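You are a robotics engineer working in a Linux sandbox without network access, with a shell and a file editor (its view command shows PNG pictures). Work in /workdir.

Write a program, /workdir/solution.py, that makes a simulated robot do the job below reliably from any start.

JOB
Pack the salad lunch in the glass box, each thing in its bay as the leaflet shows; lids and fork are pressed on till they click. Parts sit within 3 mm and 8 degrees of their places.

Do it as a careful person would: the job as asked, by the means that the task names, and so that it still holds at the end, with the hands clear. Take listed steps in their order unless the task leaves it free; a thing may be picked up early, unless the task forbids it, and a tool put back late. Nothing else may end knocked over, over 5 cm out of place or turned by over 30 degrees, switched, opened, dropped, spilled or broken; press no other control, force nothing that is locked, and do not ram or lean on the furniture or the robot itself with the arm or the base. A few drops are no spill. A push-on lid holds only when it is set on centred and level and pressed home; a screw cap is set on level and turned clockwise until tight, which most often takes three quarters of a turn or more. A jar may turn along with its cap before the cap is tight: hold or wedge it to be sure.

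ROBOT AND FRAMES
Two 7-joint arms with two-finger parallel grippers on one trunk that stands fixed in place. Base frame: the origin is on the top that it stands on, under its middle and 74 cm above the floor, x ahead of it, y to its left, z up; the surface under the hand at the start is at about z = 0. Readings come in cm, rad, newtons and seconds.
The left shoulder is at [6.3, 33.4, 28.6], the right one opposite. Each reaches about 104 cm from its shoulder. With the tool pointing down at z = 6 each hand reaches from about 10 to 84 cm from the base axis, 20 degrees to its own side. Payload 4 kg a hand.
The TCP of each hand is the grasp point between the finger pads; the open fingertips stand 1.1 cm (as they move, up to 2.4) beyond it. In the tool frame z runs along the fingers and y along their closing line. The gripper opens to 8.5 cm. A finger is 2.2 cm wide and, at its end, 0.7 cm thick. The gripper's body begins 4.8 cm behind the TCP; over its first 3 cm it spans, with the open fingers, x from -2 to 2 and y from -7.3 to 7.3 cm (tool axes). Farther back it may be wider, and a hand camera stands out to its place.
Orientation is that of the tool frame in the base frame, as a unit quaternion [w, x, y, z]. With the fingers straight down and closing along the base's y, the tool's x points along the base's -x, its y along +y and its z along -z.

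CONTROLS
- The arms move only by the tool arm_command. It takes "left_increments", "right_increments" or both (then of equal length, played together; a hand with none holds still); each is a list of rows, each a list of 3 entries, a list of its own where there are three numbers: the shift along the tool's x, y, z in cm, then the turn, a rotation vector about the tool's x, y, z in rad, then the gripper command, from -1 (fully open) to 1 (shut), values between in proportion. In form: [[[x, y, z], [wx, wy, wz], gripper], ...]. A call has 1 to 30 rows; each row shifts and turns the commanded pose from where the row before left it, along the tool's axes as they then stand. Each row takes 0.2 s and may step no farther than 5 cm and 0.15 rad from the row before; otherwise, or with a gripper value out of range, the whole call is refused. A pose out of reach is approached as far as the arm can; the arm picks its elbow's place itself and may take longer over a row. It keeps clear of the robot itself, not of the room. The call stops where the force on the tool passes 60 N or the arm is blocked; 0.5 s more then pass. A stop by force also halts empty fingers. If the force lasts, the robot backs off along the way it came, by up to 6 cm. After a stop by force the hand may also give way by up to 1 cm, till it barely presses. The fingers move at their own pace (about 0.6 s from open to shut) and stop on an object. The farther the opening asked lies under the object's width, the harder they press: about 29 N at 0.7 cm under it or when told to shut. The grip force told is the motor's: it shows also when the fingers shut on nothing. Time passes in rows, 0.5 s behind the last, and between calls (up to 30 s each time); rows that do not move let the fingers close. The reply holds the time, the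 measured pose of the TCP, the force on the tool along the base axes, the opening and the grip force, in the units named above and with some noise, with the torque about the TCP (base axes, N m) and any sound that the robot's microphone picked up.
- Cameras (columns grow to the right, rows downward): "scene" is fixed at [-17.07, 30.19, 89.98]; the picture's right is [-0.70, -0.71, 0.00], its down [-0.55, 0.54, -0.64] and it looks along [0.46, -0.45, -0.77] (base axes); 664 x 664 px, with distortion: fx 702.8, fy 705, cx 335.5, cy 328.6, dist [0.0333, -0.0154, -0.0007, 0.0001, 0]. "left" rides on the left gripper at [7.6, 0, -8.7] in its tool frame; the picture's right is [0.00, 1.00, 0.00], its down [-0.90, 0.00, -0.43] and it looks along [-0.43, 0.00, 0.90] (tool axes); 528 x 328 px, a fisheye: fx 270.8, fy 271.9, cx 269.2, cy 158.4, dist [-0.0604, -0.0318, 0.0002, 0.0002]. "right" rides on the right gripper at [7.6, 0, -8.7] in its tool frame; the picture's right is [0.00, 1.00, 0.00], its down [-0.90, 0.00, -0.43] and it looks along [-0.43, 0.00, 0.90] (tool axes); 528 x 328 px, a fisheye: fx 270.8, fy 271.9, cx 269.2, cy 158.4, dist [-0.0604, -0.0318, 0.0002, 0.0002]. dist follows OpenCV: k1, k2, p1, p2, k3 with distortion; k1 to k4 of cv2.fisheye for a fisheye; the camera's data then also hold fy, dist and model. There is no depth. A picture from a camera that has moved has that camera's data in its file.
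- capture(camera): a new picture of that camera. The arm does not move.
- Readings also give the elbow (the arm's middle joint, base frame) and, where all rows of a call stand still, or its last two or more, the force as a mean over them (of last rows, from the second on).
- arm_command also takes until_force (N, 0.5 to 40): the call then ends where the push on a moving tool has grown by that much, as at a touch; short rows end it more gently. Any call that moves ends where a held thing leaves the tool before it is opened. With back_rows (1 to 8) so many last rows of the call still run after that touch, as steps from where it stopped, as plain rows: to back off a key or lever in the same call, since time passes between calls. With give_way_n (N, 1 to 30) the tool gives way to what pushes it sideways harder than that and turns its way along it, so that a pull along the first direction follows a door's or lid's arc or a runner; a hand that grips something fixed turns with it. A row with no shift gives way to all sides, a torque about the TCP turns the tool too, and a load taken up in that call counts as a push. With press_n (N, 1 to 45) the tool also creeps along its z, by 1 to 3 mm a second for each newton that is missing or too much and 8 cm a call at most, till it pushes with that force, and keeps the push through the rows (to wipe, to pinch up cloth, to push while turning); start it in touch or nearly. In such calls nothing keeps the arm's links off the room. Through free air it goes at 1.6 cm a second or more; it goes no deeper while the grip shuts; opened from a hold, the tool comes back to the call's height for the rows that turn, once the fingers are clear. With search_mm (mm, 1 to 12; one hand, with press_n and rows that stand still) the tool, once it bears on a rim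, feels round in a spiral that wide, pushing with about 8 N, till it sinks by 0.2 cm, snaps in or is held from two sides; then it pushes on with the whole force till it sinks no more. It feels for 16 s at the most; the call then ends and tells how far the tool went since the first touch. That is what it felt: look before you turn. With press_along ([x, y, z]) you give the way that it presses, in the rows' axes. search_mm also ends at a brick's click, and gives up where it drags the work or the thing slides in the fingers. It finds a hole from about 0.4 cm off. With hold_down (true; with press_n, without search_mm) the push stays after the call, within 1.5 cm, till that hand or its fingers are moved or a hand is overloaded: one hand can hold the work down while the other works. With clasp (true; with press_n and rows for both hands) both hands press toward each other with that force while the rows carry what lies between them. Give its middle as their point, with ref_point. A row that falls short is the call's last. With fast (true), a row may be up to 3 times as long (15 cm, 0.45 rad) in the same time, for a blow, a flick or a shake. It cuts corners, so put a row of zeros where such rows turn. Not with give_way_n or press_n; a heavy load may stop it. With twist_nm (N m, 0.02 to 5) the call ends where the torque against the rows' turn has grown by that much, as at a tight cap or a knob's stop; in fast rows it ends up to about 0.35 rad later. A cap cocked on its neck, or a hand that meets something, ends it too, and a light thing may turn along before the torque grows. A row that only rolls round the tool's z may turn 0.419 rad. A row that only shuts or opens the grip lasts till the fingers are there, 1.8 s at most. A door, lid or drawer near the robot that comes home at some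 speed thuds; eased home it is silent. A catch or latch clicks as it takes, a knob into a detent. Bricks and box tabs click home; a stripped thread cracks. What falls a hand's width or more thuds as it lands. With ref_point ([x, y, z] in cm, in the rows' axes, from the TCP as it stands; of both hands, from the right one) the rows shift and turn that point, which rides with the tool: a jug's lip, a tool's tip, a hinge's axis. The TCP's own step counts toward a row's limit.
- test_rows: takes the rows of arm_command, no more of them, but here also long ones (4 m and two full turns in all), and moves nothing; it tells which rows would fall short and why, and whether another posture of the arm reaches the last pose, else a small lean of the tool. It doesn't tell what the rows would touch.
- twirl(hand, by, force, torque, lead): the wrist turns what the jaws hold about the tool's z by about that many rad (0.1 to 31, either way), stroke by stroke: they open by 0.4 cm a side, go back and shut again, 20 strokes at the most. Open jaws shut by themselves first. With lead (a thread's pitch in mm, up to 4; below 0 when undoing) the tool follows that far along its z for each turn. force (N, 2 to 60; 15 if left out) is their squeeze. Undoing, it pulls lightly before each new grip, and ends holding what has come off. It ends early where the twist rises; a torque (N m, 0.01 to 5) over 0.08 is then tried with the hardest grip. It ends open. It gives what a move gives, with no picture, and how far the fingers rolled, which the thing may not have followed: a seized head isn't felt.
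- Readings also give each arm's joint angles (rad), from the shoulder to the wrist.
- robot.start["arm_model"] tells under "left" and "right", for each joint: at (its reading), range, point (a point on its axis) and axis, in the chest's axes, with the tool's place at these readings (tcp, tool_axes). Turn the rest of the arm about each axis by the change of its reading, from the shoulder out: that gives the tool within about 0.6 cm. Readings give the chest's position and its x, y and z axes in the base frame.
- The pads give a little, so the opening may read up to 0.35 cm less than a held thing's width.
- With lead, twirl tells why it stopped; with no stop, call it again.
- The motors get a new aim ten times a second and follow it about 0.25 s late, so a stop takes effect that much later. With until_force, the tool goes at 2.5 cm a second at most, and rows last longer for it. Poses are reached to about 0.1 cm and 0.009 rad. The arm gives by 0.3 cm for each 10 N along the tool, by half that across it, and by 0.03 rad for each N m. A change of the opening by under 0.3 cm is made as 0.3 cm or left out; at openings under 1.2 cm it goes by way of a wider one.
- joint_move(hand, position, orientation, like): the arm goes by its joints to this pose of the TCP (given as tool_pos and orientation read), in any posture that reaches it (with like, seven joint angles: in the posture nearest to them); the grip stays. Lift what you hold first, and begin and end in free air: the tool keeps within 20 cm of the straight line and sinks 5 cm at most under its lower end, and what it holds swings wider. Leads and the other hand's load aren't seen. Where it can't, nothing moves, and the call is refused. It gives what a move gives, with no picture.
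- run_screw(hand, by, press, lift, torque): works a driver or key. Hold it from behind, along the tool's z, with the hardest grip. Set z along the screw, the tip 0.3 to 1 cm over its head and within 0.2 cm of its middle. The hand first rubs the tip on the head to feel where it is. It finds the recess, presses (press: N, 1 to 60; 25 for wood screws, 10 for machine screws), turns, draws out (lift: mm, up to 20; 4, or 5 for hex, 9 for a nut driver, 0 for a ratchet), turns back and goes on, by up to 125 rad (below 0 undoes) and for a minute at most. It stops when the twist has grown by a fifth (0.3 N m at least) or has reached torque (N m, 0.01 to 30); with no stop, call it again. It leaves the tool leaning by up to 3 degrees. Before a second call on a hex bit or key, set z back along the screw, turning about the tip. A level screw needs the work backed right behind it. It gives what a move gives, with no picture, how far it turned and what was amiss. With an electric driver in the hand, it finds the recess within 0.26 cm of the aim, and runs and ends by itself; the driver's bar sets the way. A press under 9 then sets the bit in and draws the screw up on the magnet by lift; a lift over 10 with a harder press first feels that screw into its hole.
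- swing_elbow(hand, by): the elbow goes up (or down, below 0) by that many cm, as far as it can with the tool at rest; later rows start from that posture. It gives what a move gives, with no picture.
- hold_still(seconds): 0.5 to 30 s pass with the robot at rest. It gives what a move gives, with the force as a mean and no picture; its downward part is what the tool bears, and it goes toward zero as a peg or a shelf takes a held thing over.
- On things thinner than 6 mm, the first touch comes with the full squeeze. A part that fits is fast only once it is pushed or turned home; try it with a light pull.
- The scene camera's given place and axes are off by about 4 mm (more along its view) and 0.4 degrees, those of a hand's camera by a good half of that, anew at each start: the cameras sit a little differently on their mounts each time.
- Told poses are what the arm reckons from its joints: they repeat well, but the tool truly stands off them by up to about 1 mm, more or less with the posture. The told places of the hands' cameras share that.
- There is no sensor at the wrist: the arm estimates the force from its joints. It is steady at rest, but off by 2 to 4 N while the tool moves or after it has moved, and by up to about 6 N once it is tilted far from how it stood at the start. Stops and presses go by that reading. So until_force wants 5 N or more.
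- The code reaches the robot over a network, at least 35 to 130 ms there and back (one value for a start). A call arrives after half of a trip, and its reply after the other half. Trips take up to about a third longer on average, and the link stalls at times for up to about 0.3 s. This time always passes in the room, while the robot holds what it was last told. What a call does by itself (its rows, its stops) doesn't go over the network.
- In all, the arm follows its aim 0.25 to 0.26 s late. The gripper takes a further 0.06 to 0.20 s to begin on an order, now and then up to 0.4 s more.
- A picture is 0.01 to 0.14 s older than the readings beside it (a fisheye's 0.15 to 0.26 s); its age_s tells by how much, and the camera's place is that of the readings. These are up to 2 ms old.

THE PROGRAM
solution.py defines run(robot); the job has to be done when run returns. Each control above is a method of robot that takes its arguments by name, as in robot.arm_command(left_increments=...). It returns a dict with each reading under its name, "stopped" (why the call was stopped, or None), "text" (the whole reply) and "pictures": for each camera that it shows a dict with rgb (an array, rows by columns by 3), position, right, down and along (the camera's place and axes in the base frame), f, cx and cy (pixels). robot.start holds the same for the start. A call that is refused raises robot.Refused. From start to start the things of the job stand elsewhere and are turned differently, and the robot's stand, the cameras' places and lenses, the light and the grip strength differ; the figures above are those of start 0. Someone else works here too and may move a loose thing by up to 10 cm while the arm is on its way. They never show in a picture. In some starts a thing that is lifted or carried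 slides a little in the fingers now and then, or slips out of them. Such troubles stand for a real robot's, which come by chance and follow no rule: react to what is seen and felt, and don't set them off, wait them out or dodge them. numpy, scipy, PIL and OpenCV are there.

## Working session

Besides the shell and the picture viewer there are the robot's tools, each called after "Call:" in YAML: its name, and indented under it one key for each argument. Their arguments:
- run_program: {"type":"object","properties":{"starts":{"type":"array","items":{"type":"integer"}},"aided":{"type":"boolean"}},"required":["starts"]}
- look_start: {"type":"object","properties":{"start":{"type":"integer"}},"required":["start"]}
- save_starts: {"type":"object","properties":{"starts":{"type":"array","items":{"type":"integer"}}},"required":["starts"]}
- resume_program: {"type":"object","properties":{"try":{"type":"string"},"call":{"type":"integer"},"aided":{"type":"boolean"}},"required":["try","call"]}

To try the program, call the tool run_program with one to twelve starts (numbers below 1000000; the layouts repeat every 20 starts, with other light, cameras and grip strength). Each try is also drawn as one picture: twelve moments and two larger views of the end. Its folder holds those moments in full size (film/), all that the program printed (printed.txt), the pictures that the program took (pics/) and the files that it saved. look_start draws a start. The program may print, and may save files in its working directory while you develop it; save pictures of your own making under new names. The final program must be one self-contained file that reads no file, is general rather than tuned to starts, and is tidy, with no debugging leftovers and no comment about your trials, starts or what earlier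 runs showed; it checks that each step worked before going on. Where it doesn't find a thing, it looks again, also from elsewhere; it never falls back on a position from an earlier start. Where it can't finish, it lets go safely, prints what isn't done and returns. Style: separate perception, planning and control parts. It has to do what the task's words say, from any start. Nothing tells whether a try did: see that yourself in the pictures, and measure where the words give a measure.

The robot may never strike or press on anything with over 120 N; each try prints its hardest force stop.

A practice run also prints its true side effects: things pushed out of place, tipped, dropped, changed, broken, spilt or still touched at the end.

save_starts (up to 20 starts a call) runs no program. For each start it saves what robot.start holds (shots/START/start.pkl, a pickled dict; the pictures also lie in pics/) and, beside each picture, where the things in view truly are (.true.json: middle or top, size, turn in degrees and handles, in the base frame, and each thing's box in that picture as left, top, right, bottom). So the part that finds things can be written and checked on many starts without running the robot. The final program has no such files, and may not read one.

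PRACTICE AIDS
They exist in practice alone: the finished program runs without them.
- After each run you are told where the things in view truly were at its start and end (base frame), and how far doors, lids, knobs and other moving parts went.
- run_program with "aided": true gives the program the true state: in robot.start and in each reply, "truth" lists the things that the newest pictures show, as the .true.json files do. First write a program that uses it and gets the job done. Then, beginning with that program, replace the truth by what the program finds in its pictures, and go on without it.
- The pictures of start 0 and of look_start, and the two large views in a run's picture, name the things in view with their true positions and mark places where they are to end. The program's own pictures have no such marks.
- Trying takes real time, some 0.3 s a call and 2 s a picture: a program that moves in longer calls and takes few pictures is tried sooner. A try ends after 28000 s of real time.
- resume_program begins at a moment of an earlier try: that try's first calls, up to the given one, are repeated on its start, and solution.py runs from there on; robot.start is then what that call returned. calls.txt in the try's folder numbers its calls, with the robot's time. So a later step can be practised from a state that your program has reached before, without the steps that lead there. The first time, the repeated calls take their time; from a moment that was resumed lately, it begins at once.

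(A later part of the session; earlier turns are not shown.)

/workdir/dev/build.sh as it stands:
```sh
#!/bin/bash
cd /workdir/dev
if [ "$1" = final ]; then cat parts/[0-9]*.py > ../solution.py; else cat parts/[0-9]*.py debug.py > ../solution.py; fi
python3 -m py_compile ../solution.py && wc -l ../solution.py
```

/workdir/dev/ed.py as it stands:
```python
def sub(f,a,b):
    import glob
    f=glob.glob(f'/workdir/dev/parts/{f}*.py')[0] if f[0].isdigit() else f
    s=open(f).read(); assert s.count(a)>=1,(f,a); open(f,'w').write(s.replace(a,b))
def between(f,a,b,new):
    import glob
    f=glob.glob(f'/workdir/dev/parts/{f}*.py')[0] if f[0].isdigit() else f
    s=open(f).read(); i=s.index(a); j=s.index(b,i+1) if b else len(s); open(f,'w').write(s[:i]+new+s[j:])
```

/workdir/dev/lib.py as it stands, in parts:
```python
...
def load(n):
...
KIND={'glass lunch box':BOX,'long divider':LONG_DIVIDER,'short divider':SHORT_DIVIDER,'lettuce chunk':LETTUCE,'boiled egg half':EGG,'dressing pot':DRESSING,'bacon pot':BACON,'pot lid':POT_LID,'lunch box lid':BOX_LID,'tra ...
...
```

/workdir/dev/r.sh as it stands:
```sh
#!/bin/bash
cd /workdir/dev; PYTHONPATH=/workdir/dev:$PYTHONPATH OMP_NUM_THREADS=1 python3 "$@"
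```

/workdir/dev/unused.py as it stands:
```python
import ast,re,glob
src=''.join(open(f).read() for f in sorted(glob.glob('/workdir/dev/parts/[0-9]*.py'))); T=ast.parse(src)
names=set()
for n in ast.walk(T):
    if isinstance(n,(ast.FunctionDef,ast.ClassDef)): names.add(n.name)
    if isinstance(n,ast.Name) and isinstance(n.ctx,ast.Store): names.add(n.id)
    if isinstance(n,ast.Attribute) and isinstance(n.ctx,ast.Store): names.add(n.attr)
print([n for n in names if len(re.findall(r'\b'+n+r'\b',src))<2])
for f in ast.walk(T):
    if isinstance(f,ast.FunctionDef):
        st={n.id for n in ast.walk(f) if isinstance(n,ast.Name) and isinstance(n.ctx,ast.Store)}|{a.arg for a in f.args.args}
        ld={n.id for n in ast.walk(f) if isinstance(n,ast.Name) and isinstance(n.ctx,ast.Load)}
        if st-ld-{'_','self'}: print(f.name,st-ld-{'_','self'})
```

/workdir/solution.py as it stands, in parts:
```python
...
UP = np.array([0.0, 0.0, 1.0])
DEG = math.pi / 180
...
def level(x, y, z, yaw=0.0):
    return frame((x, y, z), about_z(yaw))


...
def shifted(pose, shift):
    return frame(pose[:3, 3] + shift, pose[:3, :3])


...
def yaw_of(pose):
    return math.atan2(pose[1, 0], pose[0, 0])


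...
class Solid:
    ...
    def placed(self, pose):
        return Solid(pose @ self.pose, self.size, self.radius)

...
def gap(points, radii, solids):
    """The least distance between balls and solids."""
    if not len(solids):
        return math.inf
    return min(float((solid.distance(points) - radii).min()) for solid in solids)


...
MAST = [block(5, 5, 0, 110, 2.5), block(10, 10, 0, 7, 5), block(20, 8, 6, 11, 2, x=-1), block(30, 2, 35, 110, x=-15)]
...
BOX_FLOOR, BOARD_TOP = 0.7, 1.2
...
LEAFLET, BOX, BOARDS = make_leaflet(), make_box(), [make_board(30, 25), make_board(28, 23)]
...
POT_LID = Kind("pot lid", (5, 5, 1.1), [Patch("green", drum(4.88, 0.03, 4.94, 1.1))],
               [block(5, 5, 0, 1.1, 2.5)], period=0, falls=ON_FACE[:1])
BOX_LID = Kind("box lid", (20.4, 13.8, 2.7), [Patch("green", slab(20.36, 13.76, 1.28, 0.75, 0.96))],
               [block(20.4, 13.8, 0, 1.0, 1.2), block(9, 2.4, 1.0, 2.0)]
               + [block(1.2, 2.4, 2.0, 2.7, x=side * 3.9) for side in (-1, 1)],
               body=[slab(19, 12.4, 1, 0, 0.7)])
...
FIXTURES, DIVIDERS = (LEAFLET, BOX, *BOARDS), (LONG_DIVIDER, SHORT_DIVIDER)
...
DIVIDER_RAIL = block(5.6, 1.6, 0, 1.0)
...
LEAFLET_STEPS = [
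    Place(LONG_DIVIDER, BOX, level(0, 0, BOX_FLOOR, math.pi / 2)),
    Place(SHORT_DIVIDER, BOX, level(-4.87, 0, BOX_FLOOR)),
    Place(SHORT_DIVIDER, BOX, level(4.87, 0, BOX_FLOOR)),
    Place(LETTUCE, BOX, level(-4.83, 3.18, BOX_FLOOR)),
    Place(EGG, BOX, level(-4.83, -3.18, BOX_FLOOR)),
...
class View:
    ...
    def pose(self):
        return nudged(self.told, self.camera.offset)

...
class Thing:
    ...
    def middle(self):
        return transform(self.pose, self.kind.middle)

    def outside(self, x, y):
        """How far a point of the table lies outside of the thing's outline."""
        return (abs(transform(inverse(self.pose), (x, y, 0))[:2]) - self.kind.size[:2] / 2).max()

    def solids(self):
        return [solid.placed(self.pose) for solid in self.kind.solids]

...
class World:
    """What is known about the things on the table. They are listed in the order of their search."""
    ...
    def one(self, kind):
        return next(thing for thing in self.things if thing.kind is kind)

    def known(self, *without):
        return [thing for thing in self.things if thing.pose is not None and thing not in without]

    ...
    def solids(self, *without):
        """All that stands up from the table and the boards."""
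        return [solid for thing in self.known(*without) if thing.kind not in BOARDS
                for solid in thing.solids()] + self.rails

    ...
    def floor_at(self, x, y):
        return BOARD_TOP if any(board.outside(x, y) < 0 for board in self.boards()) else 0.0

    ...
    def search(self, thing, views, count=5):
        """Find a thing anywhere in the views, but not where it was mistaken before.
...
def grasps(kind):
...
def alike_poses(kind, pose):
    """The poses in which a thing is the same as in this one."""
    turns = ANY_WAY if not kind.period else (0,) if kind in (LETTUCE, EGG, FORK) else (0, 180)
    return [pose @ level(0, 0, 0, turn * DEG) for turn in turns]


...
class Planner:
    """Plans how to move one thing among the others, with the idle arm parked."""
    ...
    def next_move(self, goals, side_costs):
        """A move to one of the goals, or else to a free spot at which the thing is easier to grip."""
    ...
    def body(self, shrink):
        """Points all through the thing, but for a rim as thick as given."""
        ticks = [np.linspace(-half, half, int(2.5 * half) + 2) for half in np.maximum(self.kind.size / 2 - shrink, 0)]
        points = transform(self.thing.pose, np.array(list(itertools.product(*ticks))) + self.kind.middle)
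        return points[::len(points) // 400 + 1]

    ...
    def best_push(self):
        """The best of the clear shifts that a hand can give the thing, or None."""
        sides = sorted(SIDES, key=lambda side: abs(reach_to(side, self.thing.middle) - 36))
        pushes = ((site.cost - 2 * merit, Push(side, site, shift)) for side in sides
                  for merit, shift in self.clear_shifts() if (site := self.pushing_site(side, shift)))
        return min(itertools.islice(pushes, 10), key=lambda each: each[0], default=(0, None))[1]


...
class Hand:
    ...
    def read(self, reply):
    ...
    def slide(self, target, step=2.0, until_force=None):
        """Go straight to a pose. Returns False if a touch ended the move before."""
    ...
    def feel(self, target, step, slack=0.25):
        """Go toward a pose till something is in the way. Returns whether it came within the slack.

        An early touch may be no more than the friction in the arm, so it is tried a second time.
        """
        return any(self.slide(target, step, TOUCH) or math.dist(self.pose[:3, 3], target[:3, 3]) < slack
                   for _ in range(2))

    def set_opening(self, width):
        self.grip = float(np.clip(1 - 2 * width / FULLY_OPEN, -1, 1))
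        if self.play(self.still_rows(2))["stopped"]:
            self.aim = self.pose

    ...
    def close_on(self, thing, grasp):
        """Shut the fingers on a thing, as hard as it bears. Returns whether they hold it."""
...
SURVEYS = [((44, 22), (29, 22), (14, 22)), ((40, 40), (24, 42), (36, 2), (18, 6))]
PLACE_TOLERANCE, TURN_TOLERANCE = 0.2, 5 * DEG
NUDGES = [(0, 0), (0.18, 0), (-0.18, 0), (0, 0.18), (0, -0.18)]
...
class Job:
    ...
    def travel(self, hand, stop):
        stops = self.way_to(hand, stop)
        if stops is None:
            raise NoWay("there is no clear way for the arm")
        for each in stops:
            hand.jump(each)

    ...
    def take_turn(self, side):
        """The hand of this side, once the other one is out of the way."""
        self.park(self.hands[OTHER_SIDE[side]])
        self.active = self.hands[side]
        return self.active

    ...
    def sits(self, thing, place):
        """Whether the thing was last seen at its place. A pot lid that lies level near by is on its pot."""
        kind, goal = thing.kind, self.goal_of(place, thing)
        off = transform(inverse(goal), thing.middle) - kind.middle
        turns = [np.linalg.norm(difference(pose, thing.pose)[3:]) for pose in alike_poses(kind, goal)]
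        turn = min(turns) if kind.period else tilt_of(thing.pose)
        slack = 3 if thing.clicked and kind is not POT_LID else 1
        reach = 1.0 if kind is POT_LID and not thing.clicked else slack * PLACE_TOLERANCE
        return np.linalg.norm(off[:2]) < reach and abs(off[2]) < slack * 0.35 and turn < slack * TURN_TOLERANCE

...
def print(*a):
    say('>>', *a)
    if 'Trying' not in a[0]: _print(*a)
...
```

```bash
cd /workdir/dev; cat > /tmp/e.py <<'EOF'
from ed import *
sub('70','''PLACE_TOLERANCE, TURN_TOLERANCE = 0.2, 5 * DEG''','''PLACE_TOLERANCE, CAPPED_TOLERANCE, TURN_TOLERANCE = 0.2, 0.18, 5 * DEG''')
sub('70','''        reach = 1.0 if kind is POT_LID and not thing.clicked else slack * PLACE_TOLERANCE
''','''        reach = slack * PLACE_TOLERANCE if kind is not POT_LID else CAPPED_TOLERANCE if thing.clicked else 1.0
''')
EOF
python3 - < /tmp/e.py; awk 'length>120' parts/*.py; python3 unused.py; ./build.sh final; cp ../solution.py /tmp/solution_062.py
cat > c3.py <<'EOF'
from lib import *
import json
def layout(n):
    seen={}
    for m in range(n,1120,20):
        for f in glob.glob(f'/workdir/shots/{m}/pics/*.true.json')+glob.glob(f'/workdir/shots/{m}/*.true.json'):
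            j=json.load(open(f)); j=j if isinstance(j,list) else j.get('things',j)
            for t in j: seen.setdefault((t['name'],round(t['centre'][0]/2.5),round(t['centre'][1]/2.5)),t)
        if len(seen)>=15: break
    W=World()
    for (name,_,_),t in seen.items():
        k=KIND.get(name) or (LEAFLET if 'leaflet' in name else BOARDS[0] if t['size'][0]>29 else BOARDS[1])
        c=t['centre']
        if any(o.kind is k and math.dist(o.middle[:2],c[:2])<2 for o in W.known()): continue
        free=[o for o in W.things if o.kind is k and o.pose is None]
        if free: free[0].pose=level(c[0],c[1],0 if k in FIXTURES else max(c[2]-k.size[2]/2,0),t['yaw']*DEG)
    if W.box.pose is not None and W.box.pose[1,0]>0: W.box.pose=W.box.pose@level(0,0,0,math.pi)
    W.rails=[DIVIDER_RAIL.placed(level(*t.middle[:2],BOARD_TOP,yaw_of(t.pose))) for t in W.known() if t.kind in DIVIDERS]
    return W
rng=np.random.default_rng(1); t0=time.time(); n=0
while time.time()-t0<1700:
    L=1000+rng.integers(20); W=layout(L)
    if len(W.known())<15: print('incomplete',L,flush=True); continue
    k=rng.integers(3,11); p=LEAFLET_STEPS[k]
    for q in LEAFLET_STEPS[:k]:
        t=min((t for t in W.things if t.kind is q.kind and not t.packed),key=lambda t:math.dist(t.middle,W.box.middle)); t.pose=W.one(q.holder).pose@q.pose; t.packed=True
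    me=min((t for t in W.things if t.kind is p.kind and not t.packed),key=lambda t:math.dist(t.middle,W.box.middle))
    a=rng.uniform(0,6.283); x,y=me.middle[:2]+rng.uniform(5,10)*np.array([math.cos(a),math.sin(a)]); yaw=yaw_of(me.pose)+rng.uniform(-.5,.5)
    me.pose=level(x,y,0,yaw); P=Planner(W,me); body=P.body(0.0)
    me.pose=level(x,y,max(W.floor_at(*b[:2]) for b in body[::3]),yaw)
    if gap(P.body(0.1),0.0,W.solids(me)+MAST)<0.1 or W.box.outside(x,y)<0: continue
    goals=alike_poses(p.kind,W.one(p.holder).pose@p.pose); c=dict(left=0,right=0); n+=1
    m=P.next_move(goals,c); v='direct' if m and any(m.goal is g for g in goals) else 'stage' if m else None
    if not v:
        for o in W.known(me):
            if not(o.packed or o.kind in FIXTURES+DIVIDERS or o.outside(x,y)>11) and Planner(W,me,without=o).next_move(goals,c): v='room'; break
    v=v or ('push' if P.best_push() else 'NONE')
    print(v,L,p.kind.name,round(x,1),round(y,1),round(yaw/DEG),flush=True)
EOF
nohup nice -n 19 ./r.sh c3.py > /tmp/mc.txt 2>&1 &
sleep 12; cat /tmp/mc.txt
```

```text
[]
2316 ../solution.py
direct 1009 pot lid 24.4 -44.0 108
direct 1012 pot lid 16.2 -20.1 159
```

Call:
run_program:
  starts: [212,213,214,215,216,217,218,219,220,221,222,229]
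  aided: false

```text
start 212: the program ran to its end; ended at 1085 s after 524 calls; force stops 0; side effects: none; picture: runs/062_start212/film.png
truly, at the start (base frame, cm): glass lunch box middle [22.8, 12.9, 3.2], turned -178.0 degrees; long divider middle [34.8, 47.7, 3.6], turned -2.0 degrees; short divider middle [34.6, 42.4, 3.6], turned -2.0 degrees; short divider middle [34.4, 37.1, 3.6], turned -2.0 degrees; lettuce chunk middle [43.0, 25.7, 3.1], turned 42.0 degrees; boiled egg half middle [24.8, 27.1, 2.3], turned -99.0 degrees; dressing pot middle [40.8, -1.3, 2.3], turned -20.0 degrees; bacon pot middle [22.7, -13.6, 2.9], turned -90.0 degrees; pot lid middle [7.6, -21.6, 0.6], turned 157.0 degrees; pot lid middle [22.7, -29.7, 1.8], turned -90.0 degrees; lunch box lid middle [38.1, -19.3, 2.6], turned 88.0 degrees; travel fork middle [24.2, 42.4, 1.7], turned -90.0 degrees; prep board middle [31.5, -18.1, 0.6], turned -90.0 degrees; prep board middle [32.4, 37.3, 1.1], turned -92.0 degrees; lunch leaflet middle [60.0, 12.7, 13.3], turned -90.0 degrees
truly, at the end (base frame, cm): glass lunch box middle [22.8, 12.9, 3.2], turned -178.0 degrees; long divider middle [22.8, 12.9, 3.1], turned -88.0 degrees; short divider middle [18.0, 12.7, 3.1], turned 2.0 degrees; lettuce chunk middle [27.8, 9.8, 2.6], turned -178.0 degrees; dressing pot middle [18.1, 9.6, 2.4], turned 40.0 degrees; pot lid middle [18.1, 9.6, 3.9], turned 59.0 degrees; lunch box lid middle [22.8, 12.9, 7.1], turned -178.0 degrees; travel fork middle [22.8, 12.9, 8.2], turned -178.0 degrees; prep board middle [32.4, 37.3, 1.1], turned -92.0 degrees
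The lunch is packed.

start 213: the program ran to its end; ended at 1014 s after 503 calls; force stops 0; side effects: none; picture: runs/062_start213/film.png
truly, at the start (base frame, cm): glass lunch box middle [26.0, -4.3, 3.2], turned 0.0 degrees; long divider middle [28.2, 40.7, 3.6], turned 11.0 degrees; short divider middle [29.2, 35.5, 3.6], turned 11.0 degrees; short divider middle [30.2, 30.3, 3.6], turned 11.0 degrees; lettuce chunk middle [38.6, 20.7, 3.1], turned -51.0 degrees; boiled egg half middle [27.2, 25.4, 2.3], turned 15.0 degrees; dressing pot middle [19.7, -17.8, 2.9], turned -76.0 degrees; bacon pot middle [17.9, -24.5, 2.9], turned -89.0 degrees; pot lid middle [18.0, -32.4, 1.8], turned -89.0 degrees; pot lid middle [18.1, -40.6, 1.8], turned -89.0 degrees; lunch box lid middle [31.5, -28.8, 2.6], turned -89.0 degrees; travel fork middle [19.0, 33.1, 1.7], turned -77.0 degrees; lunch leaflet middle [54.2, 2.4, 13.3], turned -89.0 degrees; prep board middle [26.7, -28.9, 0.6], turned -89.0 degrees; prep board middle [28.2, 30.0, 1.1], turned -79.0 degrees
truly, at the end (base frame, cm): glass lunch box middle [26.1, -4.3, 3.2], turned 0.0 degrees; long divider middle [26.0, -4.4, 3.1], turned -90.0 degrees; short divider middle [21.2, -4.3, 3.1], turned -1.0 degrees; lettuce chunk middle [21.2, -1.1, 2.6], turned -1.0 degrees; boiled egg half middle [21.2, -7.5, 1.8], turned 0.0 degrees; dressing pot middle [30.8, -1.2, 2.4], turned -5.0 degrees; lunch box lid middle [26.1, -4.3, 7.1], turned 179.0 degrees; travel fork middle [26.1, -4.3, 8.2], turned -1.0 degrees
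Trying again, since the lettuce has moved.
Trying again, since the lettuce is not where it was.
The lunch is packed.

start 214: the program ran to its end; ended at 1243 s after 597 calls; force stops 0; side effects: none; picture: runs/062_start214/film.png
truly, at the start (base frame, cm): glass lunch box middle [30.4, 4.5, 3.2], turned 1.0 degrees; long divider middle [28.9, 43.5, 3.6], turned 0.0 degrees; short divider middle [28.9, 38.2, 3.6], turned 0.0 degrees; short divider middle [28.9, 32.9, 3.6], turned 0.0 degrees; lettuce chunk middle [31.7, 19.9, 3.1], turned 124.0 degrees; boiled egg half middle [21.7, 24.6, 2.3], turned -15.0 degrees; dressing pot middle [25.2, -4.9, 2.1], turned 9.0 degrees; bacon pot middle [18.1, -18.5, 2.9], turned -90.0 degrees; pot lid middle [-0.4, -22.3, 0.6], turned 90.0 degrees; pot lid middle [19.0, -29.0, 1.8], turned 157.0 degrees; lunch box lid middle [31.7, -23.0, 2.6], turned -90.0 degrees; travel fork middle [18.5, 37.8, 1.7], turned -88.0 degrees; lunch leaflet middle [53.4, 7.6, 13.3], turned -88.0 degrees; prep board middle [26.9, -23.0, 0.6], turned -90.0 degrees; prep board middle [26.9, 33.0, 1.1], turned -90.0 degrees
truly, at the end (base frame, cm): glass lunch box middle [30.4, 4.5, 3.2], turned 1.0 degrees; short divider middle [25.5, 4.4, 3.1], turned 1.0 degrees; boiled egg half middle [35.1, 7.6, 1.8], turned -179.0 degrees; lunch box lid middle [30.4, 4.5, 7.1], turned 1.0 degrees; travel fork middle [30.4, 4.5, 8.2], turned -179.0 degrees; prep board middle [26.9, 33.0, 1.1], turned -90.0 degrees
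Trying again, since the hand cannot look at that place.
Trying again, since the arm stopped: stopped in row 10 (right hand): the held thing left the tool; the commanded pose is now the measured one.
The lunch is packed.

start 215: the program ran to its end; ended at 1064 s after 538 calls; force stops 0; side effects: none; picture: runs/062_start215/film.png
truly, at the start (base frame, cm): glass lunch box middle [29.0, 11.1, 3.2], turned -98.0 degrees; long divider middle [34.4, 49.4, 3.6], turned -3.0 degrees; short divider middle [34.1, 44.1, 3.6], turned -3.0 degrees; short divider middle [33.8, 38.8, 3.6], turned -3.0 degrees; lettuce chunk middle [30.3, 28.6, 3.1], turned -113.0 degrees; boiled egg half middle [22.8, 31.7, 2.3], turned -105.0 degrees; dressing pot middle [23.1, -6.0, 2.9], turned -90.0 degrees; bacon pot middle [23.1, -13.5, 2.9], turned -90.0 degrees; pot lid middle [15.3, -21.7, 0.6], turned -124.0 degrees; pot lid middle [25.0, -29.7, 1.8], turned -134.0 degrees; lunch box lid middle [36.7, -18.0, 2.6], turned -90.0 degrees; travel fork middle [23.7, 44.3, 1.7], turned -91.0 degrees; lunch leaflet middle [57.7, 17.6, 13.3], turned -85.0 degrees; prep board middle [31.9, -18.0, 0.6], turned -90.0 degrees; prep board middle [31.8, 39.0, 1.1], turned -93.0 degrees
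truly, at the end (base frame, cm): glass lunch box middle [29.0, 11.1, 3.2], turned -98.0 degrees; lunch box lid middle [29.0, 11.1, 7.1], turned -98.0 degrees; travel fork middle [29.0, 11.1, 8.2], turned -97.0 degrees; prep board middle [31.8, 39.0, 1.1], turned -93.0 degrees
Trying again, since the pot lid has moved.
Trying again, since the pot lid is not where it was.
The lunch is packed.

start 216: the program ran to its end; ended at 1388 s after 687 calls; force stops 0; side effects: none; picture: runs/062_start216/film.png
truly, at the start (base frame, cm): glass lunch box middle [23.9, 3.2, 3.2], turned 9.0 degrees; long divider middle [29.9, 43.0, 3.6], turned -8.0 degrees; short divider middle [29.1, 37.8, 3.6], turned -8.0 degrees; short divider middle [28.3, 32.5, 3.6], turned -8.0 degrees; lettuce chunk middle [28.6, 20.6, 3.1], turned 113.0 degrees; boiled egg half middle [18.5, 20.8, 2.3], turned -122.0 degrees; dressing pot middle [26.5, -9.9, 2.9], turned -134.0 degrees; bacon pot middle [34.8, -14.3, 2.9], turned -9.0 degrees; pot lid middle [8.1, -23.6, 0.6], turned -149.0 degrees; pot lid middle [18.1, -34.6, 1.8], turned -90.0 degrees; lunch box lid middle [32.1, -33.1, 2.6], turned -100.0 degrees; travel fork middle [18.7, 38.9, 1.7], turned -96.0 degrees; lunch leaflet middle [53.2, 12.2, 13.3], turned -92.0 degrees; prep board middle [26.9, -23.0, 0.6], turned -90.0 degrees; prep board middle [26.4, 32.9, 1.1], turned -98.0 degrees
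truly, at the end (base frame, cm): glass lunch box middle [23.9, 3.2, 3.2], turned 9.0 degrees; long divider middle [24.0, 3.2, 3.1], turned -81.0 degrees; short divider middle [19.3, 2.4, 3.1], turned 9.0 degrees; lettuce chunk middle [29.1, 0.8, 2.6], turned -171.0 degrees; dressing pot middle [19.9, -0.6, 2.4], turned -30.0 degrees; pot lid middle [19.9, -0.6, 3.9], turned -56.0 degrees; lunch box lid middle [24.0, 3.2, 7.2], turned 9.0 degrees; travel fork middle [24.0, 3.2, 8.3], turned -171.0 degrees; prep board middle [26.4, 32.9, 1.1], turned -98.0 degrees
Trying again, since the egg has moved.
Trying again, since the egg is not where it was.
Trying again, since a move was refused: it found no way there; nothing moved.
Trying again, since the arm stopped: stopped in row 4 (right hand): the held thing left the tool; the commanded pose is now the measured one.
The lunch is packed.

start 217: the program ran to its end; ended at 1176 s after 580 calls; force stops 0; side effects: none; picture: runs/062_start217/film.png
truly, at the start (base frame, cm): glass lunch box middle [27.7, 9.9, 3.2], turned -86.0 degrees; long divider middle [36.7, 49.2, 3.6], turned -10.0 degrees; short divider middle [35.7, 44.0, 3.6], turned -10.0 degrees; short divider middle [34.8, 38.8, 3.6], turned -10.0 degrees; lettuce chunk middle [44.9, 34.6, 2.8], turned -1.0 degrees; boiled egg half middle [31.3, 27.3, 2.3], turned 38.0 degrees; dressing pot middle [22.6, -5.0, 2.9], turned 115.0 degrees; bacon pot middle [43.2, -8.6, 2.9], turned 131.0 degrees; pot lid middle [19.6, -17.1, 1.8], turned -50.0 degrees; pot lid middle [23.1, -29.6, 1.8], turned -90.0 degrees; lunch box lid middle [40.4, -24.9, 2.5], turned 100.0 degrees; travel fork middle [25.4, 45.4, 1.7], turned -98.0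 degrees; prep board middle [32.8, 39.2, 1.1], turned -100.0 degrees; lunch leaflet middle [58.9, 9.7, 13.3], turned -92.0 degrees; prep board middle [31.9, -18.0, 0.6], turned -90.0 degrees
truly, at the end (base frame, cm): glass lunch box middle [27.7, 9.9, 3.2], turned -86.0 degrees; long divider middle [27.7, 9.9, 3.1], turned 4.0 degrees; short divider middle [28.1, 5.1, 3.1], turned -85.0 degrees; boiled egg half middle [24.2, 14.5, 1.8], turned -86.0 degrees; bacon pot middle [24.9, 4.9, 2.4], turned 176.0 degrees; pot lid middle [24.9, 4.9, 3.9], turned 104.0 degrees; lunch box lid middle [27.7, 9.9, 7.1], turned -86.0 degrees; travel fork middle [27.7, 9.9, 8.2], turned -86.0 degrees; prep board middle [32.8, 39.2, 1.1], turned -100.0 degrees
Trying again, since the arm stopped: stopped in row 1 (left hand): the held thing left the tool; the commanded pose is now the measured one.
Trying again, since the arm stopped: stopped in row 7 (right hand): the held thing left the tool; the commanded pose is now the measured one.
The lunch is packed.

start 218: the program ran to its end; ended at 1075 s after 510 calls; force stops 0; side effects: none; picture: runs/062_start218/film.png
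truly, at the start (base frame, cm): glass lunch box middle [25.3, 4.9, 3.2], turned -142.0 degrees; long divider middle [33.9, 43.5, 3.6], turned 0.0 degrees; short divider middle [33.9, 38.2, 3.6], turned 0.0 degrees; short divider middle [33.9, 32.9, 3.6], turned 0.0 degrees; lettuce chunk middle [45.1, 28.8, 2.7], turned -154.0 degrees; boiled egg half middle [29.4, 27.9, 2.3], turned -170.0 degrees; dressing pot middle [23.1, -11.0, 2.9], turned -90.0 degrees; bacon pot middle [24.4, -17.6, 2.9], turned 72.0 degrees; pot lid middle [18.4, -27.3, 1.4], turned 74.0 degrees; pot lid middle [23.1, -34.6, 1.8], turned -90.0 degrees; lunch box lid middle [42.0, -28.8, 2.6], turned 42.0 degrees; travel fork middle [22.5, 40.7, 1.7], turned -92.0 degrees; lunch leaflet middle [60.5, 12.2, 13.3], turned -90.0 degrees; prep board middle [31.9, -23.0, 0.6], turned -90.0 degrees; prep board middle [31.9, 33.0, 1.1], turned -90.0 degrees
truly, at the end (base frame, cm): glass lunch box middle [25.3, 4.9, 3.2], turned -142.0 degrees; lettuce chunk middle [31.0, 5.4, 2.6], turned -143.0 degrees; lunch box lid middle [25.3, 4.9, 7.1], turned 38.0 degrees; travel fork middle [25.3, 4.9, 8.2], turned -142.0 degrees; prep board middle [31.9, 33.0, 1.1], turned -90.0 degrees
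The lunch is packed.

start 219: the program ran to its end; ended at 1049 s after 521 calls; force stops 0; side effects: none; picture: runs/062_start219/film.png
truly, at the start (base frame, cm): glass lunch box middle [26.8, 2.2, 3.2], turned 179.0 degrees; long divider middle [33.9, 43.5, 3.6], turned 0.0 degrees; short divider middle [33.9, 38.2, 3.6], turned 0.0 degrees; short divider middle [33.9, 32.9, 3.6], turned 0.0 degrees; lettuce chunk middle [37.8, 20.8, 3.1], turned 125.0 degrees; boiled egg half middle [29.0, 17.1, 1.3], turned 10.0 degrees; dressing pot middle [23.1, -11.0, 2.9], turned -90.0 degrees; bacon pot middle [24.7, -18.2, 2.9], turned -14.0 degrees; pot lid middle [20.7, -26.6, 1.8], turned -90.0 degrees; pot lid middle [23.1, -34.6, 1.8], turned -90.0 degrees; lunch box lid middle [42.8, -30.9, 2.5], turned -54.0 degrees; travel fork middle [23.3, 43.7, 1.7], turned -106.0 degrees; lunch leaflet middle [58.1, 16.8, 13.3], turned -88.0 degrees; prep board middle [31.9, 33.0, 1.1], turned -90.0 degrees; prep board middle [31.9, -23.0, 0.6], turned -90.0 degrees
truly, at the end (base frame, cm): glass lunch box middle [26.8, 2.2, 3.2], turned 179.0 degrees; short divider middle [22.0, 2.3, 3.1], turned -1.0 degrees; boiled egg half middle [22.0, -1.0, 1.8], turned -1.0 degrees; pot lid middle [31.7, 5.3, 3.9], turned 14.0 degrees; lunch box lid middle [26.8, 2.2, 7.1], turned 179.0 degrees; travel fork middle [26.8, 2.2, 8.2], turned -1.0 degrees; prep board middle [31.9, 33.0, 1.1], turned -90.0 degrees
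The lunch is packed.

start 220: the program ran to its end; ended at 1110 s after 563 calls; force stops 0; side effects: none; picture: runs/062_start220/film.png
truly, at the start (base frame, cm): glass lunch box middle [29.4, -9.6, 3.2], turned 170.0 degrees; long divider middle [34.8, 28.0, 3.6], turned 1.0 degrees; short divider middle [34.9, 22.7, 3.6], turned 1.0 degrees; short divider middle [34.9, 17.4, 3.6], turned 1.0 degrees; lettuce chunk middle [37.0, 7.8, 3.1], turned 16.0 degrees; boiled egg half middle [29.4, 4.4, 2.3], turned 101.0 degrees; dressing pot middle [22.6, -25.6, 2.9], turned -91.0 degrees; bacon pot middle [22.5, -33.1, 2.9], turned -91.0 degrees; pot lid middle [19.9, -41.8, 1.8], turned -26.0 degrees; pot lid middle [29.9, -32.5, 1.8], turned 86.0 degrees; lunch box lid middle [38.6, -48.5, 2.6], turned -147.0 degrees; travel fork middle [24.5, 22.2, 1.7], turned -87.0 degrees; lunch leaflet middle [58.3, -11.8, 13.3], turned -89.0 degrees; prep board middle [31.3, -37.7, 0.6], turned -91.0 degrees; prep board middle [32.9, 17.5, 1.1], turned -89.0 degrees
truly, at the end (base frame, cm): glass lunch box middle [29.5, -9.6, 3.2], turned 170.0 degrees; long divider middle [29.5, -9.6, 3.1], turned 79.0 degrees; lettuce chunk middle [25.3, -5.6, 2.6], turned -11.0 degrees; boiled egg half middle [24.1, -11.8, 1.8], turned -11.0 degrees; dressing pot middle [34.8, -7.3, 2.4], turned -35.0 degrees; lunch box lid middle [29.5, -9.6, 7.1], turned 170.0 degrees; travel fork middle [29.5, -9.6, 8.2], turned -10.0 degrees; prep board middle [31.3, -37.7, 0.6], turned -91.0 degrees
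Trying again, since the bacon pot has moved.
Trying again, since the bacon pot is not where it was.
The lunch is packed.

start 221: the program ran to its end; ended at 1197 s after 584 calls; force stops 0; side effects: none; picture: runs/062_start221/film.png
truly, at the start (base frame, cm): glass lunch box middle [28.2, -1.8, 3.2], turned -170.0 degrees; long divider middle [37.0, 38.9, 3.6], turned -8.0 degrees; short divider middle [36.2, 33.7, 3.6], turned -8.0 degrees; short divider middle [35.5, 28.4, 3.6], turned -8.0 degrees; lettuce chunk middle [44.8, 16.7, 2.8], turned -15.0 degrees; boiled egg half middle [23.1, 18.2, 2.3], turned -51.0 degrees; dressing pot middle [23.1, -16.0, 2.9], turned -90.0 degrees; bacon pot middle [23.1, -23.5, 2.9], turned -90.0 degrees; pot lid middle [13.6, -25.0, 0.6], turned 154.0 degrees; pot lid middle [24.2, -31.2, 1.8], turned 83.0 degrees; lunch box lid middle [40.8, -33.8, 2.6], turned 27.0 degrees; travel fork middle [25.9, 34.7, 1.7], turned -96.0 degrees; lunch leaflet middle [60.5, 2.5, 13.3], turned -89.0 degrees; prep board middle [31.9, -28.0, 0.6], turned -90.0 degrees; prep board middle [33.5, 28.8, 1.1], turned -98.0 degrees
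truly, at the end (base frame, cm): glass lunch box middle [28.2, -1.8, 3.2], turned -170.0 degrees; short divider middle [23.4, -2.6, 3.1], turned 10.0 degrees; dressing pot middle [24.0, -5.7, 2.4], turned -17.0 degrees; bacon pot middle [22.8, 0.5, 2.4], turned -177.0 degrees; pot lid middle [24.0, -5.7, 3.9], turned 3.0 degrees; pot lid middle [22.8, 0.5, 3.9], turned 173.0 degrees; lunch box lid middle [28.2, -1.8, 7.1], turned -170.0 degrees; travel fork middle [28.2, -1.8, 8.2], turned -170.0 degrees
Trying again, since the bacon pot has moved.
Trying again, since the bacon pot is not where it was.
Trying again, since the fingers missed the fork.
Trying again, since the fingers missed the fork.
The lunch is packed.

start 222: the program ran to its end; ended at 1135 s after 566 calls; force stops 0; side effects: none; picture: runs/062_start222/film.png
truly, at the start (base frame, cm): glass lunch box middle [28.9, 10.5, 3.2], turned -90.0 degrees; long divider middle [33.9, 49.1, 3.6], turned 2.0 degrees; short divider middle [34.1, 43.8, 3.6], turned 2.0 degrees; short divider middle [34.4, 38.5, 3.6], turned 2.0 degrees; lettuce chunk middle [39.4, 27.3, 3.1], turned 83.0 degrees; boiled egg half middle [29.1, 25.9, 2.3], turned -133.0 degrees; dressing pot middle [37.0, -3.7, 2.9], turned 81.0 degrees; bacon pot middle [26.9, -9.2, 2.9], turned -116.0 degrees; pot lid middle [8.4, -16.3, 0.6], turned 154.0 degrees; pot lid middle [28.9, -18.9, 1.8], turned -164.0 degrees; lunch box lid middle [42.9, -26.1, 2.4], turned 92.0 degrees; travel fork middle [23.8, 43.0, 1.7], turned -86.0 degrees; prep board middle [32.9, -18.0, 0.6], turned -93.0 degrees; prep board middle [32.4, 38.5, 1.1], turned -88.0 degrees; lunch leaflet middle [59.0, 13.9, 13.3], turned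 -93.0 degrees
truly, at the end (base frame, cm): glass lunch box middle [28.9, 10.4, 3.2], turned -90.0 degrees; bacon pot middle [25.7, 5.6, 2.4], turned -87.0 degrees; lunch box lid middle [28.9, 10.4, 7.1], turned -90.0 degrees; travel fork middle [28.9, 10.4, 8.2], turned -90.0 degrees; prep board middle [32.4, 38.5, 1.1], turned -88.0 degrees
The lunch is packed.

start 229: the program ran to its end; ended at 1112 s after 530 calls; force stops 0; side effects: none; picture: runs/062_start229/film.png
truly, at the start (base frame, cm): glass lunch box middle [29.4, -8.2, 3.2], turned -171.0 degrees; long divider middle [34.4, 28.8, 3.6], turned -2.0 degrees; short divider middle [34.2, 23.5, 3.6], turned -2.0 degrees; short divider middle [34.1, 18.2, 3.6], turned -2.0 degrees; lettuce chunk middle [44.8, 13.3, 2.7], turned -84.0 degrees; boiled egg half middle [23.1, 7.2, 2.3], turned 73.0 degrees; dressing pot middle [23.6, -21.6, 2.4], turned 123.0 degrees; bacon pot middle [23.1, -33.5, 2.9], turned -90.0 degrees; pot lid middle [19.0, -42.2, 1.6], turned 82.0 degrees; pot lid middle [23.1, -49.6, 1.8], turned -90.0 degrees; lunch box lid middle [39.9, -46.4, 2.6], turned -125.0 degrees; travel fork middle [23.8, 23.5, 1.7], turned -90.0 degrees; lunch leaflet middle [59.4, -2.1, 13.3], turned -91.0 degrees; prep board middle [31.9, -38.0, 0.6], turned -90.0 degrees; prep board middle [32.1, 18.4, 1.1], turned -92.0 degrees
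truly, at the end (base frame, cm): glass lunch box middle [29.4, -8.2, 3.2], turned -171.0 degrees; long divider middle [29.4, -8.3, 3.1], turned -81.0 degrees; short divider middle [24.5, -9.1, 3.1], turned -170.0 degrees; boiled egg half middle [33.6, -4.4, 1.8], turned -171.0 degrees; dressing pot middle [25.0, -12.2, 2.4], turned -49.0 degrees; bacon pot middle [24.0, -6.0, 2.4], turned -72.0 degrees; pot lid middle [25.0, -12.2, 3.9], turned 121.0 degrees; pot lid middle [24.0, -6.0, 3.9], turned 70.0 degrees; lunch box lid middle [29.4, -8.2, 7.1], turned 10.0 degrees; travel fork middle [29.4, -8.2, 8.2], turned -170.0 degrees; prep board middle [31.9, -38.0, 0.6], turned -90.0 degrees
The lunch is packed.
```

```bash
cd /workdir/dev; cat openbox.py; cut -d' ' -f1 /tmp/mc.txt | sort | uniq -c; grep -v "^direct\|^stage" /tmp/mc.txt | head -30
python3 openbox.py 062 /tmp/ob.png 212:22.8,12.9,-178 213:26.1,-4.3,0 214:30.4,4.5,1 215:29,11.1,-98 216:23.9,3.2,9 217:27.7,9.9,-86 218:25.3,4.9,-142 219:26.8,2.2,179 220:29.5,-9.6,170 221:28.2,-1.8,-170 222:28.9,10.4,-90 229:29.4,-8.2,-171
cat > /tmp/chk.py <<'EOF'
import math
R={212:((22.8,12.9,-178),[('L',22.8,12.9),('S',18.0,12.7),('x',27.8,9.8),('x',18.1,9.6)]),
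213:((26.05,-4.3,0),[('L',26.0,-4.4),('S',21.2,-4.3),('x',21.2,-1.1),('x',21.2,-7.5),('x',30.8,-1.2)]),
214:((30.4,4.5,1),[('S',25.5,4.4),('x',35.1,7.6)]),
216:((23.95,3.2,9),[('L',24,3.2),('S',19.3,2.4),('x',29.1,.8),('x',19.9,-.6)]),
217:((27.7,9.9,-86),[('L',27.7,9.9),('S',28.1,5.1),('x',24.2,14.5),('x',24.9,4.9)]),
218:((25.3,4.9,-142),[('x',31,5.4)]),219:((26.8,2.2,179),[('S',22,2.3),('x',22,-1),('x',31.7,5.3)]),
220:((29.45,-9.6,170),[('L',29.5,-9.6),('x',25.3,-5.6),('x',24.1,-11.8),('x',34.8,-7.3)]),
221:((28.2,-1.8,-170),[('S',23.4,-2.6),('x',24,-5.7),('x',22.8,.5)]),222:((28.9,10.45,-90),[('x',25.7,5.6)]),
229:((29.4,-8.2,-171),[('L',29.4,-8.3),('S',24.5,-9.1),('x',33.6,-4.4),('x',25,-12.2),('x',24,-6)])}
for n,((x,y,a),ts) in R.items():
    c,s=math.cos(math.radians(a)),math.sin(math.radians(a)); o=[]
    for k,u,v in ts:
        p,q=abs(c*(u-x)+s*(v-y)),abs(-s*(u-x)+c*(v-y)); r={'L':(0,0),'S':(4.87,0),'x':(4.83,3.18)}[k]; o.append(round(math.hypot(p-r[0],q-r[1]),2))
    print(n,o)
EOF
python3 /tmp/chk.py
```

```text
import sys,glob,json,math,re,numpy as np,cv2
# usage: openbox.py RUN out.png start:x,y,yaw ...
def proj(j,P):
    R=np.array([j['right'],j['down'],j['along']]); L=(np.asarray(P,float)-j['position'])@R.T
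    K=np.array([[j['f'],0,j['cx']],[0,j['fy'],j['cy']],[0,0,1]])
    if L[:,2].min()<3: return None
    return cv2.fisheye.projectPoints(L[:,None],np.zeros(3),np.zeros(3),K,np.array(j['dist']))[0][:,0]
tiles=[]
for a in sys.argv[3:]:
    s,v=a.split(':'); x,y,yaw=map(float,v.split(',')); c,n=math.cos(math.radians(yaw)),math.sin(math.radians(yaw))
    W=lambda p:np.c_[x+c*p[:,0]-n*p[:,1],y+n*p[:,0]+c*p[:,1],p[:,2]]
    fs=sorted(glob.glob(f'/workdir/runs/{sys.argv[1]}_start{s}/pics/*.json'),key=lambda f:int(f.split('/')[-1].split('_')[0]))
    op=cl=None
    for f in fs:
        j=json.load(open(f))
        if j.get('model')!='fisheye': continue
        d=np.array(j['position'])-(x,y,4)
        if np.linalg.norm(d)>42 or d[2]/np.linalg.norm(d)<0.8: continue
        px=proj(j,W(np.array([[0,0,4.],[4.83,3.18,2.9],[-4.83,-3.18,2.9]])))
        if px is None or not(120<px[0,0]<410 and 60<px[0,1]<230): continue
        im=cv2.imread(f[:-4]+'png'); cl=(im,px[0],f,j)
        for p in px[1:]:
            if 3<p[0]<524 and 3<p[1]<324:
                b,g,r=im[int(p[1])-2:int(p[1])+3,int(p[0])-2:int(p[0])+3].reshape(-1,3).mean(0)
                if r>1.08*g and r>1.5*b and g>0.6*r and r>70: op=cl
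    for t in (op,cl):
        im,p,f,j=t; im=cv2.convertScaleAbs(im,alpha=min(2.2,120/np.median(im[60:230,120:410])))
        k=1.0; M=np.array([[k,0,150-k*p[0]],[0,k,125-k*p[1]]]); im=cv2.warpAffine(im,M,(300,250))
        cv2.putText(im,s+' '+f.split('/')[-1][:-5],(3,14),0,0.5,(255,0,255),1); tiles.append(im)
while len(tiles)%6: tiles.append(tiles[0]*0)
cv2.imwrite(sys.argv[2],np.vstack([np.hstack(tiles[i:i+6]) for i in range(0,len(tiles),6)]))
      8 NONE
    559 direct
      4 push
     31 stage
NONE 1016 pot lid 9.2 -33.7 -98
NONE 1006 pot lid 10.0 -35.3 -37
NONE 1005 pot lid 9.7 -34.1 -65
NONE 1010 pot lid 8.4 -32.5 -165
push 1016 fork 14.3 34.9 -105
NONE 1016 pot lid 4.1 -29.4 -135
NONE 1010 pot lid 6.8 -30.5 -164
NONE 1013 pot lid 10.5 -30.5 -104
push 1003 fork 12.6 37.2 -98
push 1014 fork 11.4 37.5 -79
push 1002 fork 16.1 36.8 -80
NONE 1016 pot lid 3.7 -29.4 -131
212 [0.0, 0.07, 0.11, 0.05]
213 [0.11, 0.02, 0.03, 0.03, 0.11]
214 [0.03, 0.18]
216 [0.05, 0.16, 0.12, 0.24]
217 [0.0, 0.08, 0.01, 0.05]
218 [0.07]
219 [0.07, 0.13, 0.02]
220 [0.05, 0.06, 0.1, 0.04]
221 [0.05, 0.07, 0.09]
222 [0.03]
229 [0.1, 0.16, 0.12, 0.16, 0.23]
```

View /tmp/ob.png

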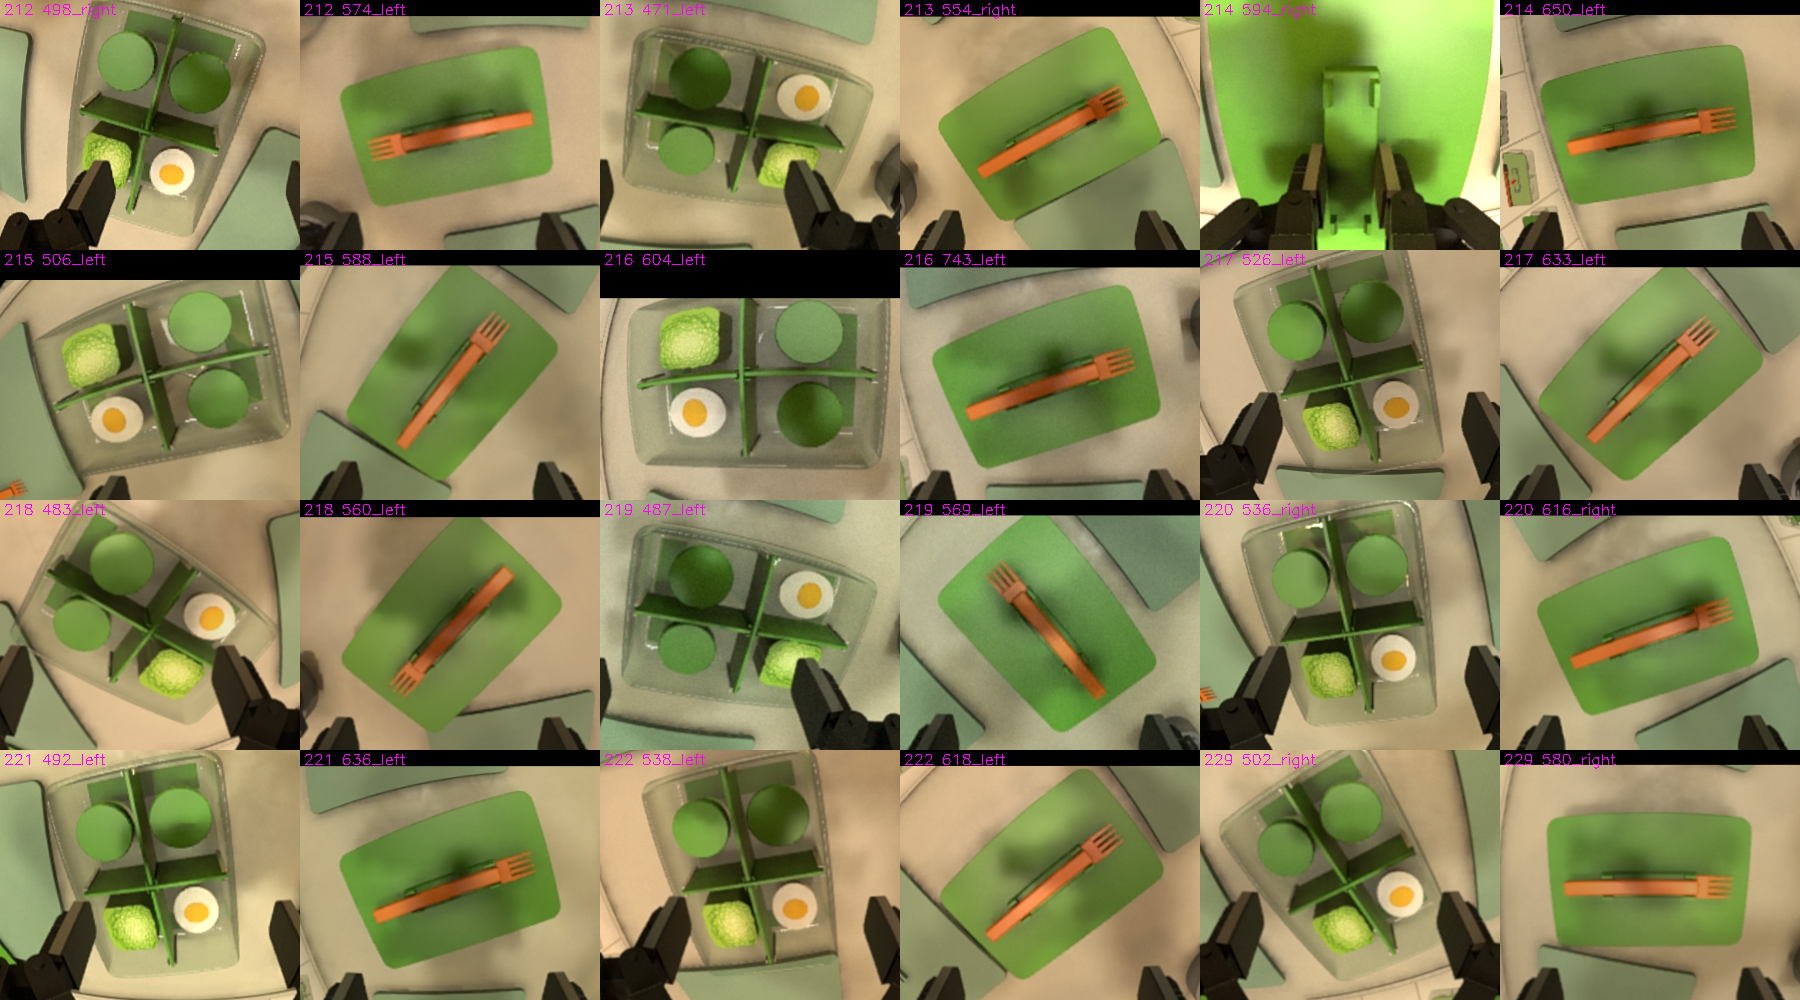

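View /workdir/runs/062_start216/film.png

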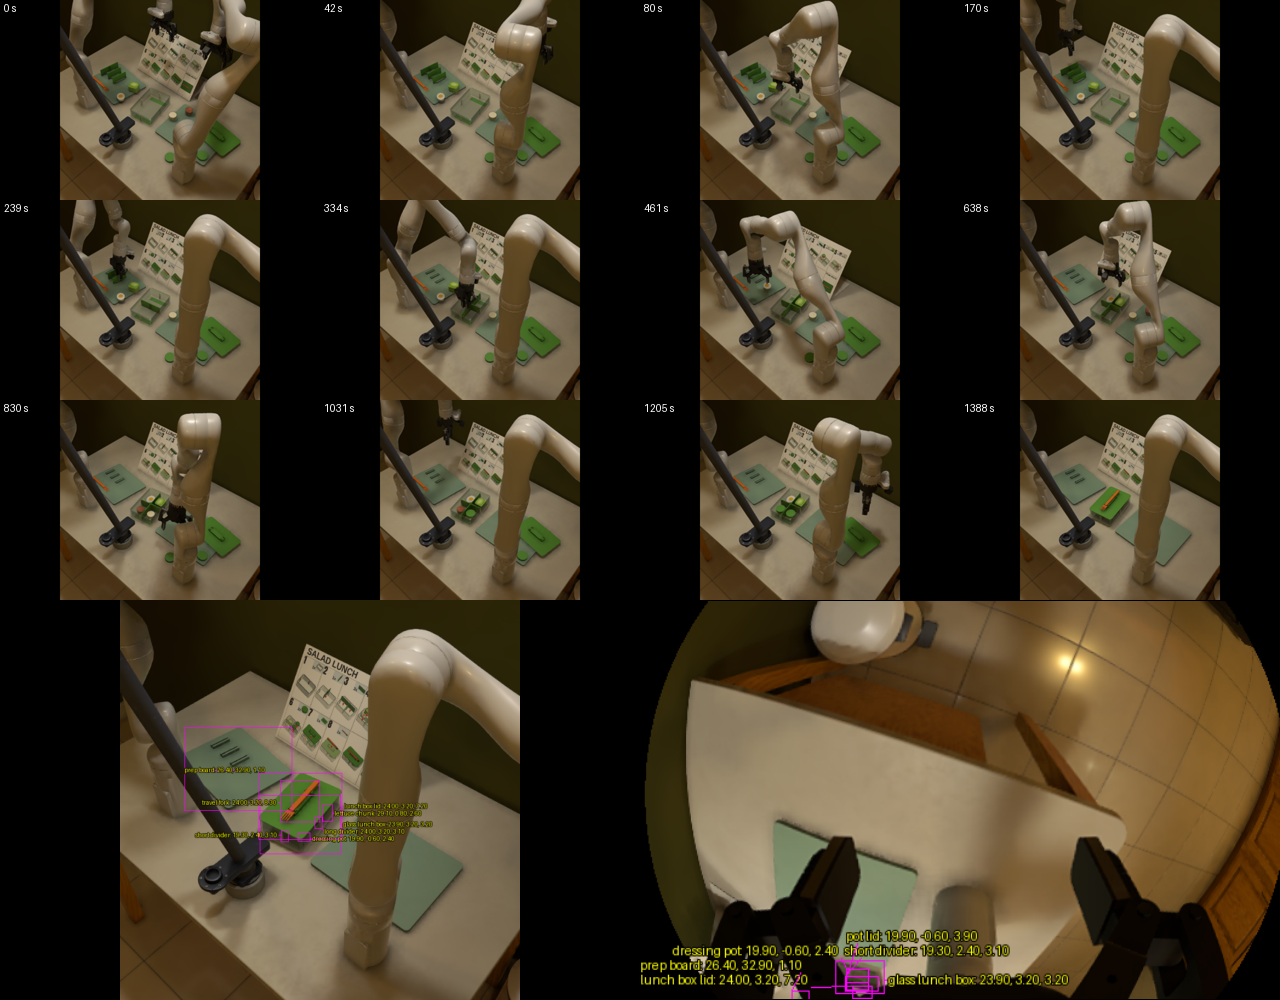

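```bash
cd /workdir; python3 - <<'EOF'
import glob,re,collections,json,cv2,numpy as np
C=collections.Counter()
for f in sorted(glob.glob('runs/0[345]*/log.txt')):
    L=open(f).read().split('\n'); z=None
    for i,l in enumerate(L):
        m=re.search(r'measure box lid True .*\) \[(.*?)\] err \[(.*?)\]',l)
        if m: z=round(float(m[1].split()[2])-float(m[2].split()[2]),1); snap=any('snap' in x or 'click' in x for x in L[max(0,i-6):i])
    if z: C[z,snap]+=1
print(C)
fs=sorted(glob.glob('runs/062_start214/pics/*.png'),key=lambda f:int(f.split('/')[-1].split('_')[0]))
sel=fs[-15:-11]; print(sel); ims=[cv2.imread(f) for f in sel]
cv2.imwrite('/tmp/m.png',np.vstack([np.hstack(ims[:2]),np.hstack(ims[2:])]))
EOF
tail -2 runs/062_start216/calls.txt
cat > /tmp/pull.py <<'EOF'
def run(robot):
    job = Job(robot); w = job.world
    w.box.pose = level(23.95, 3.2, 0, 9 * DEG); lid = w.one(BOX_LID); lid.pose = w.box.pose @ level(0, 0, 5.8)
    w.one(LEAFLET).pose = level(53.2, 12.2, 0, -92 * DEG)
    hand = job.take_turn("right"); planner = Planner(w, lid)
    grasp, site = next((g, s) for g in grasps(BOX_LID) if (s := planner.site("right", lid.pose, g, True)))
    hand.set_opening(site.opening); job.travel(hand, site.high); hand.feel(site.near, 1.0); hand.feel(site.tool, 0.3)
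    print("holds", hand.close_on(lid, grasp)); f0 = robot.hold_still(seconds=1)["right_force"]
    hand.slide(shifted(hand.aim, 1.5 * UP), 0.2); r = robot.hold_still(seconds=1); print(f0, r["right_force"])
    for t in robot.capture(camera="scene").get("truth", []):
        if "box" in t["name"] or "fork" in t["name"]: print(t["name"], t["centre"], t["tilt"])
EOF
cd dev; (cat parts/[0-9]*.py /tmp/pull.py) > ../solution.py
```

```text
Counter({(7.1, True): 82})
['runs/062_start214/pics/557_right.png', 'runs/062_start214/pics/570_right.png', 'runs/062_start214/pics/573_right.png', 'runs/062_start214/pics/577_right.png']
682 1384.5 s joint_move
683 1387.9 s joint_move
```

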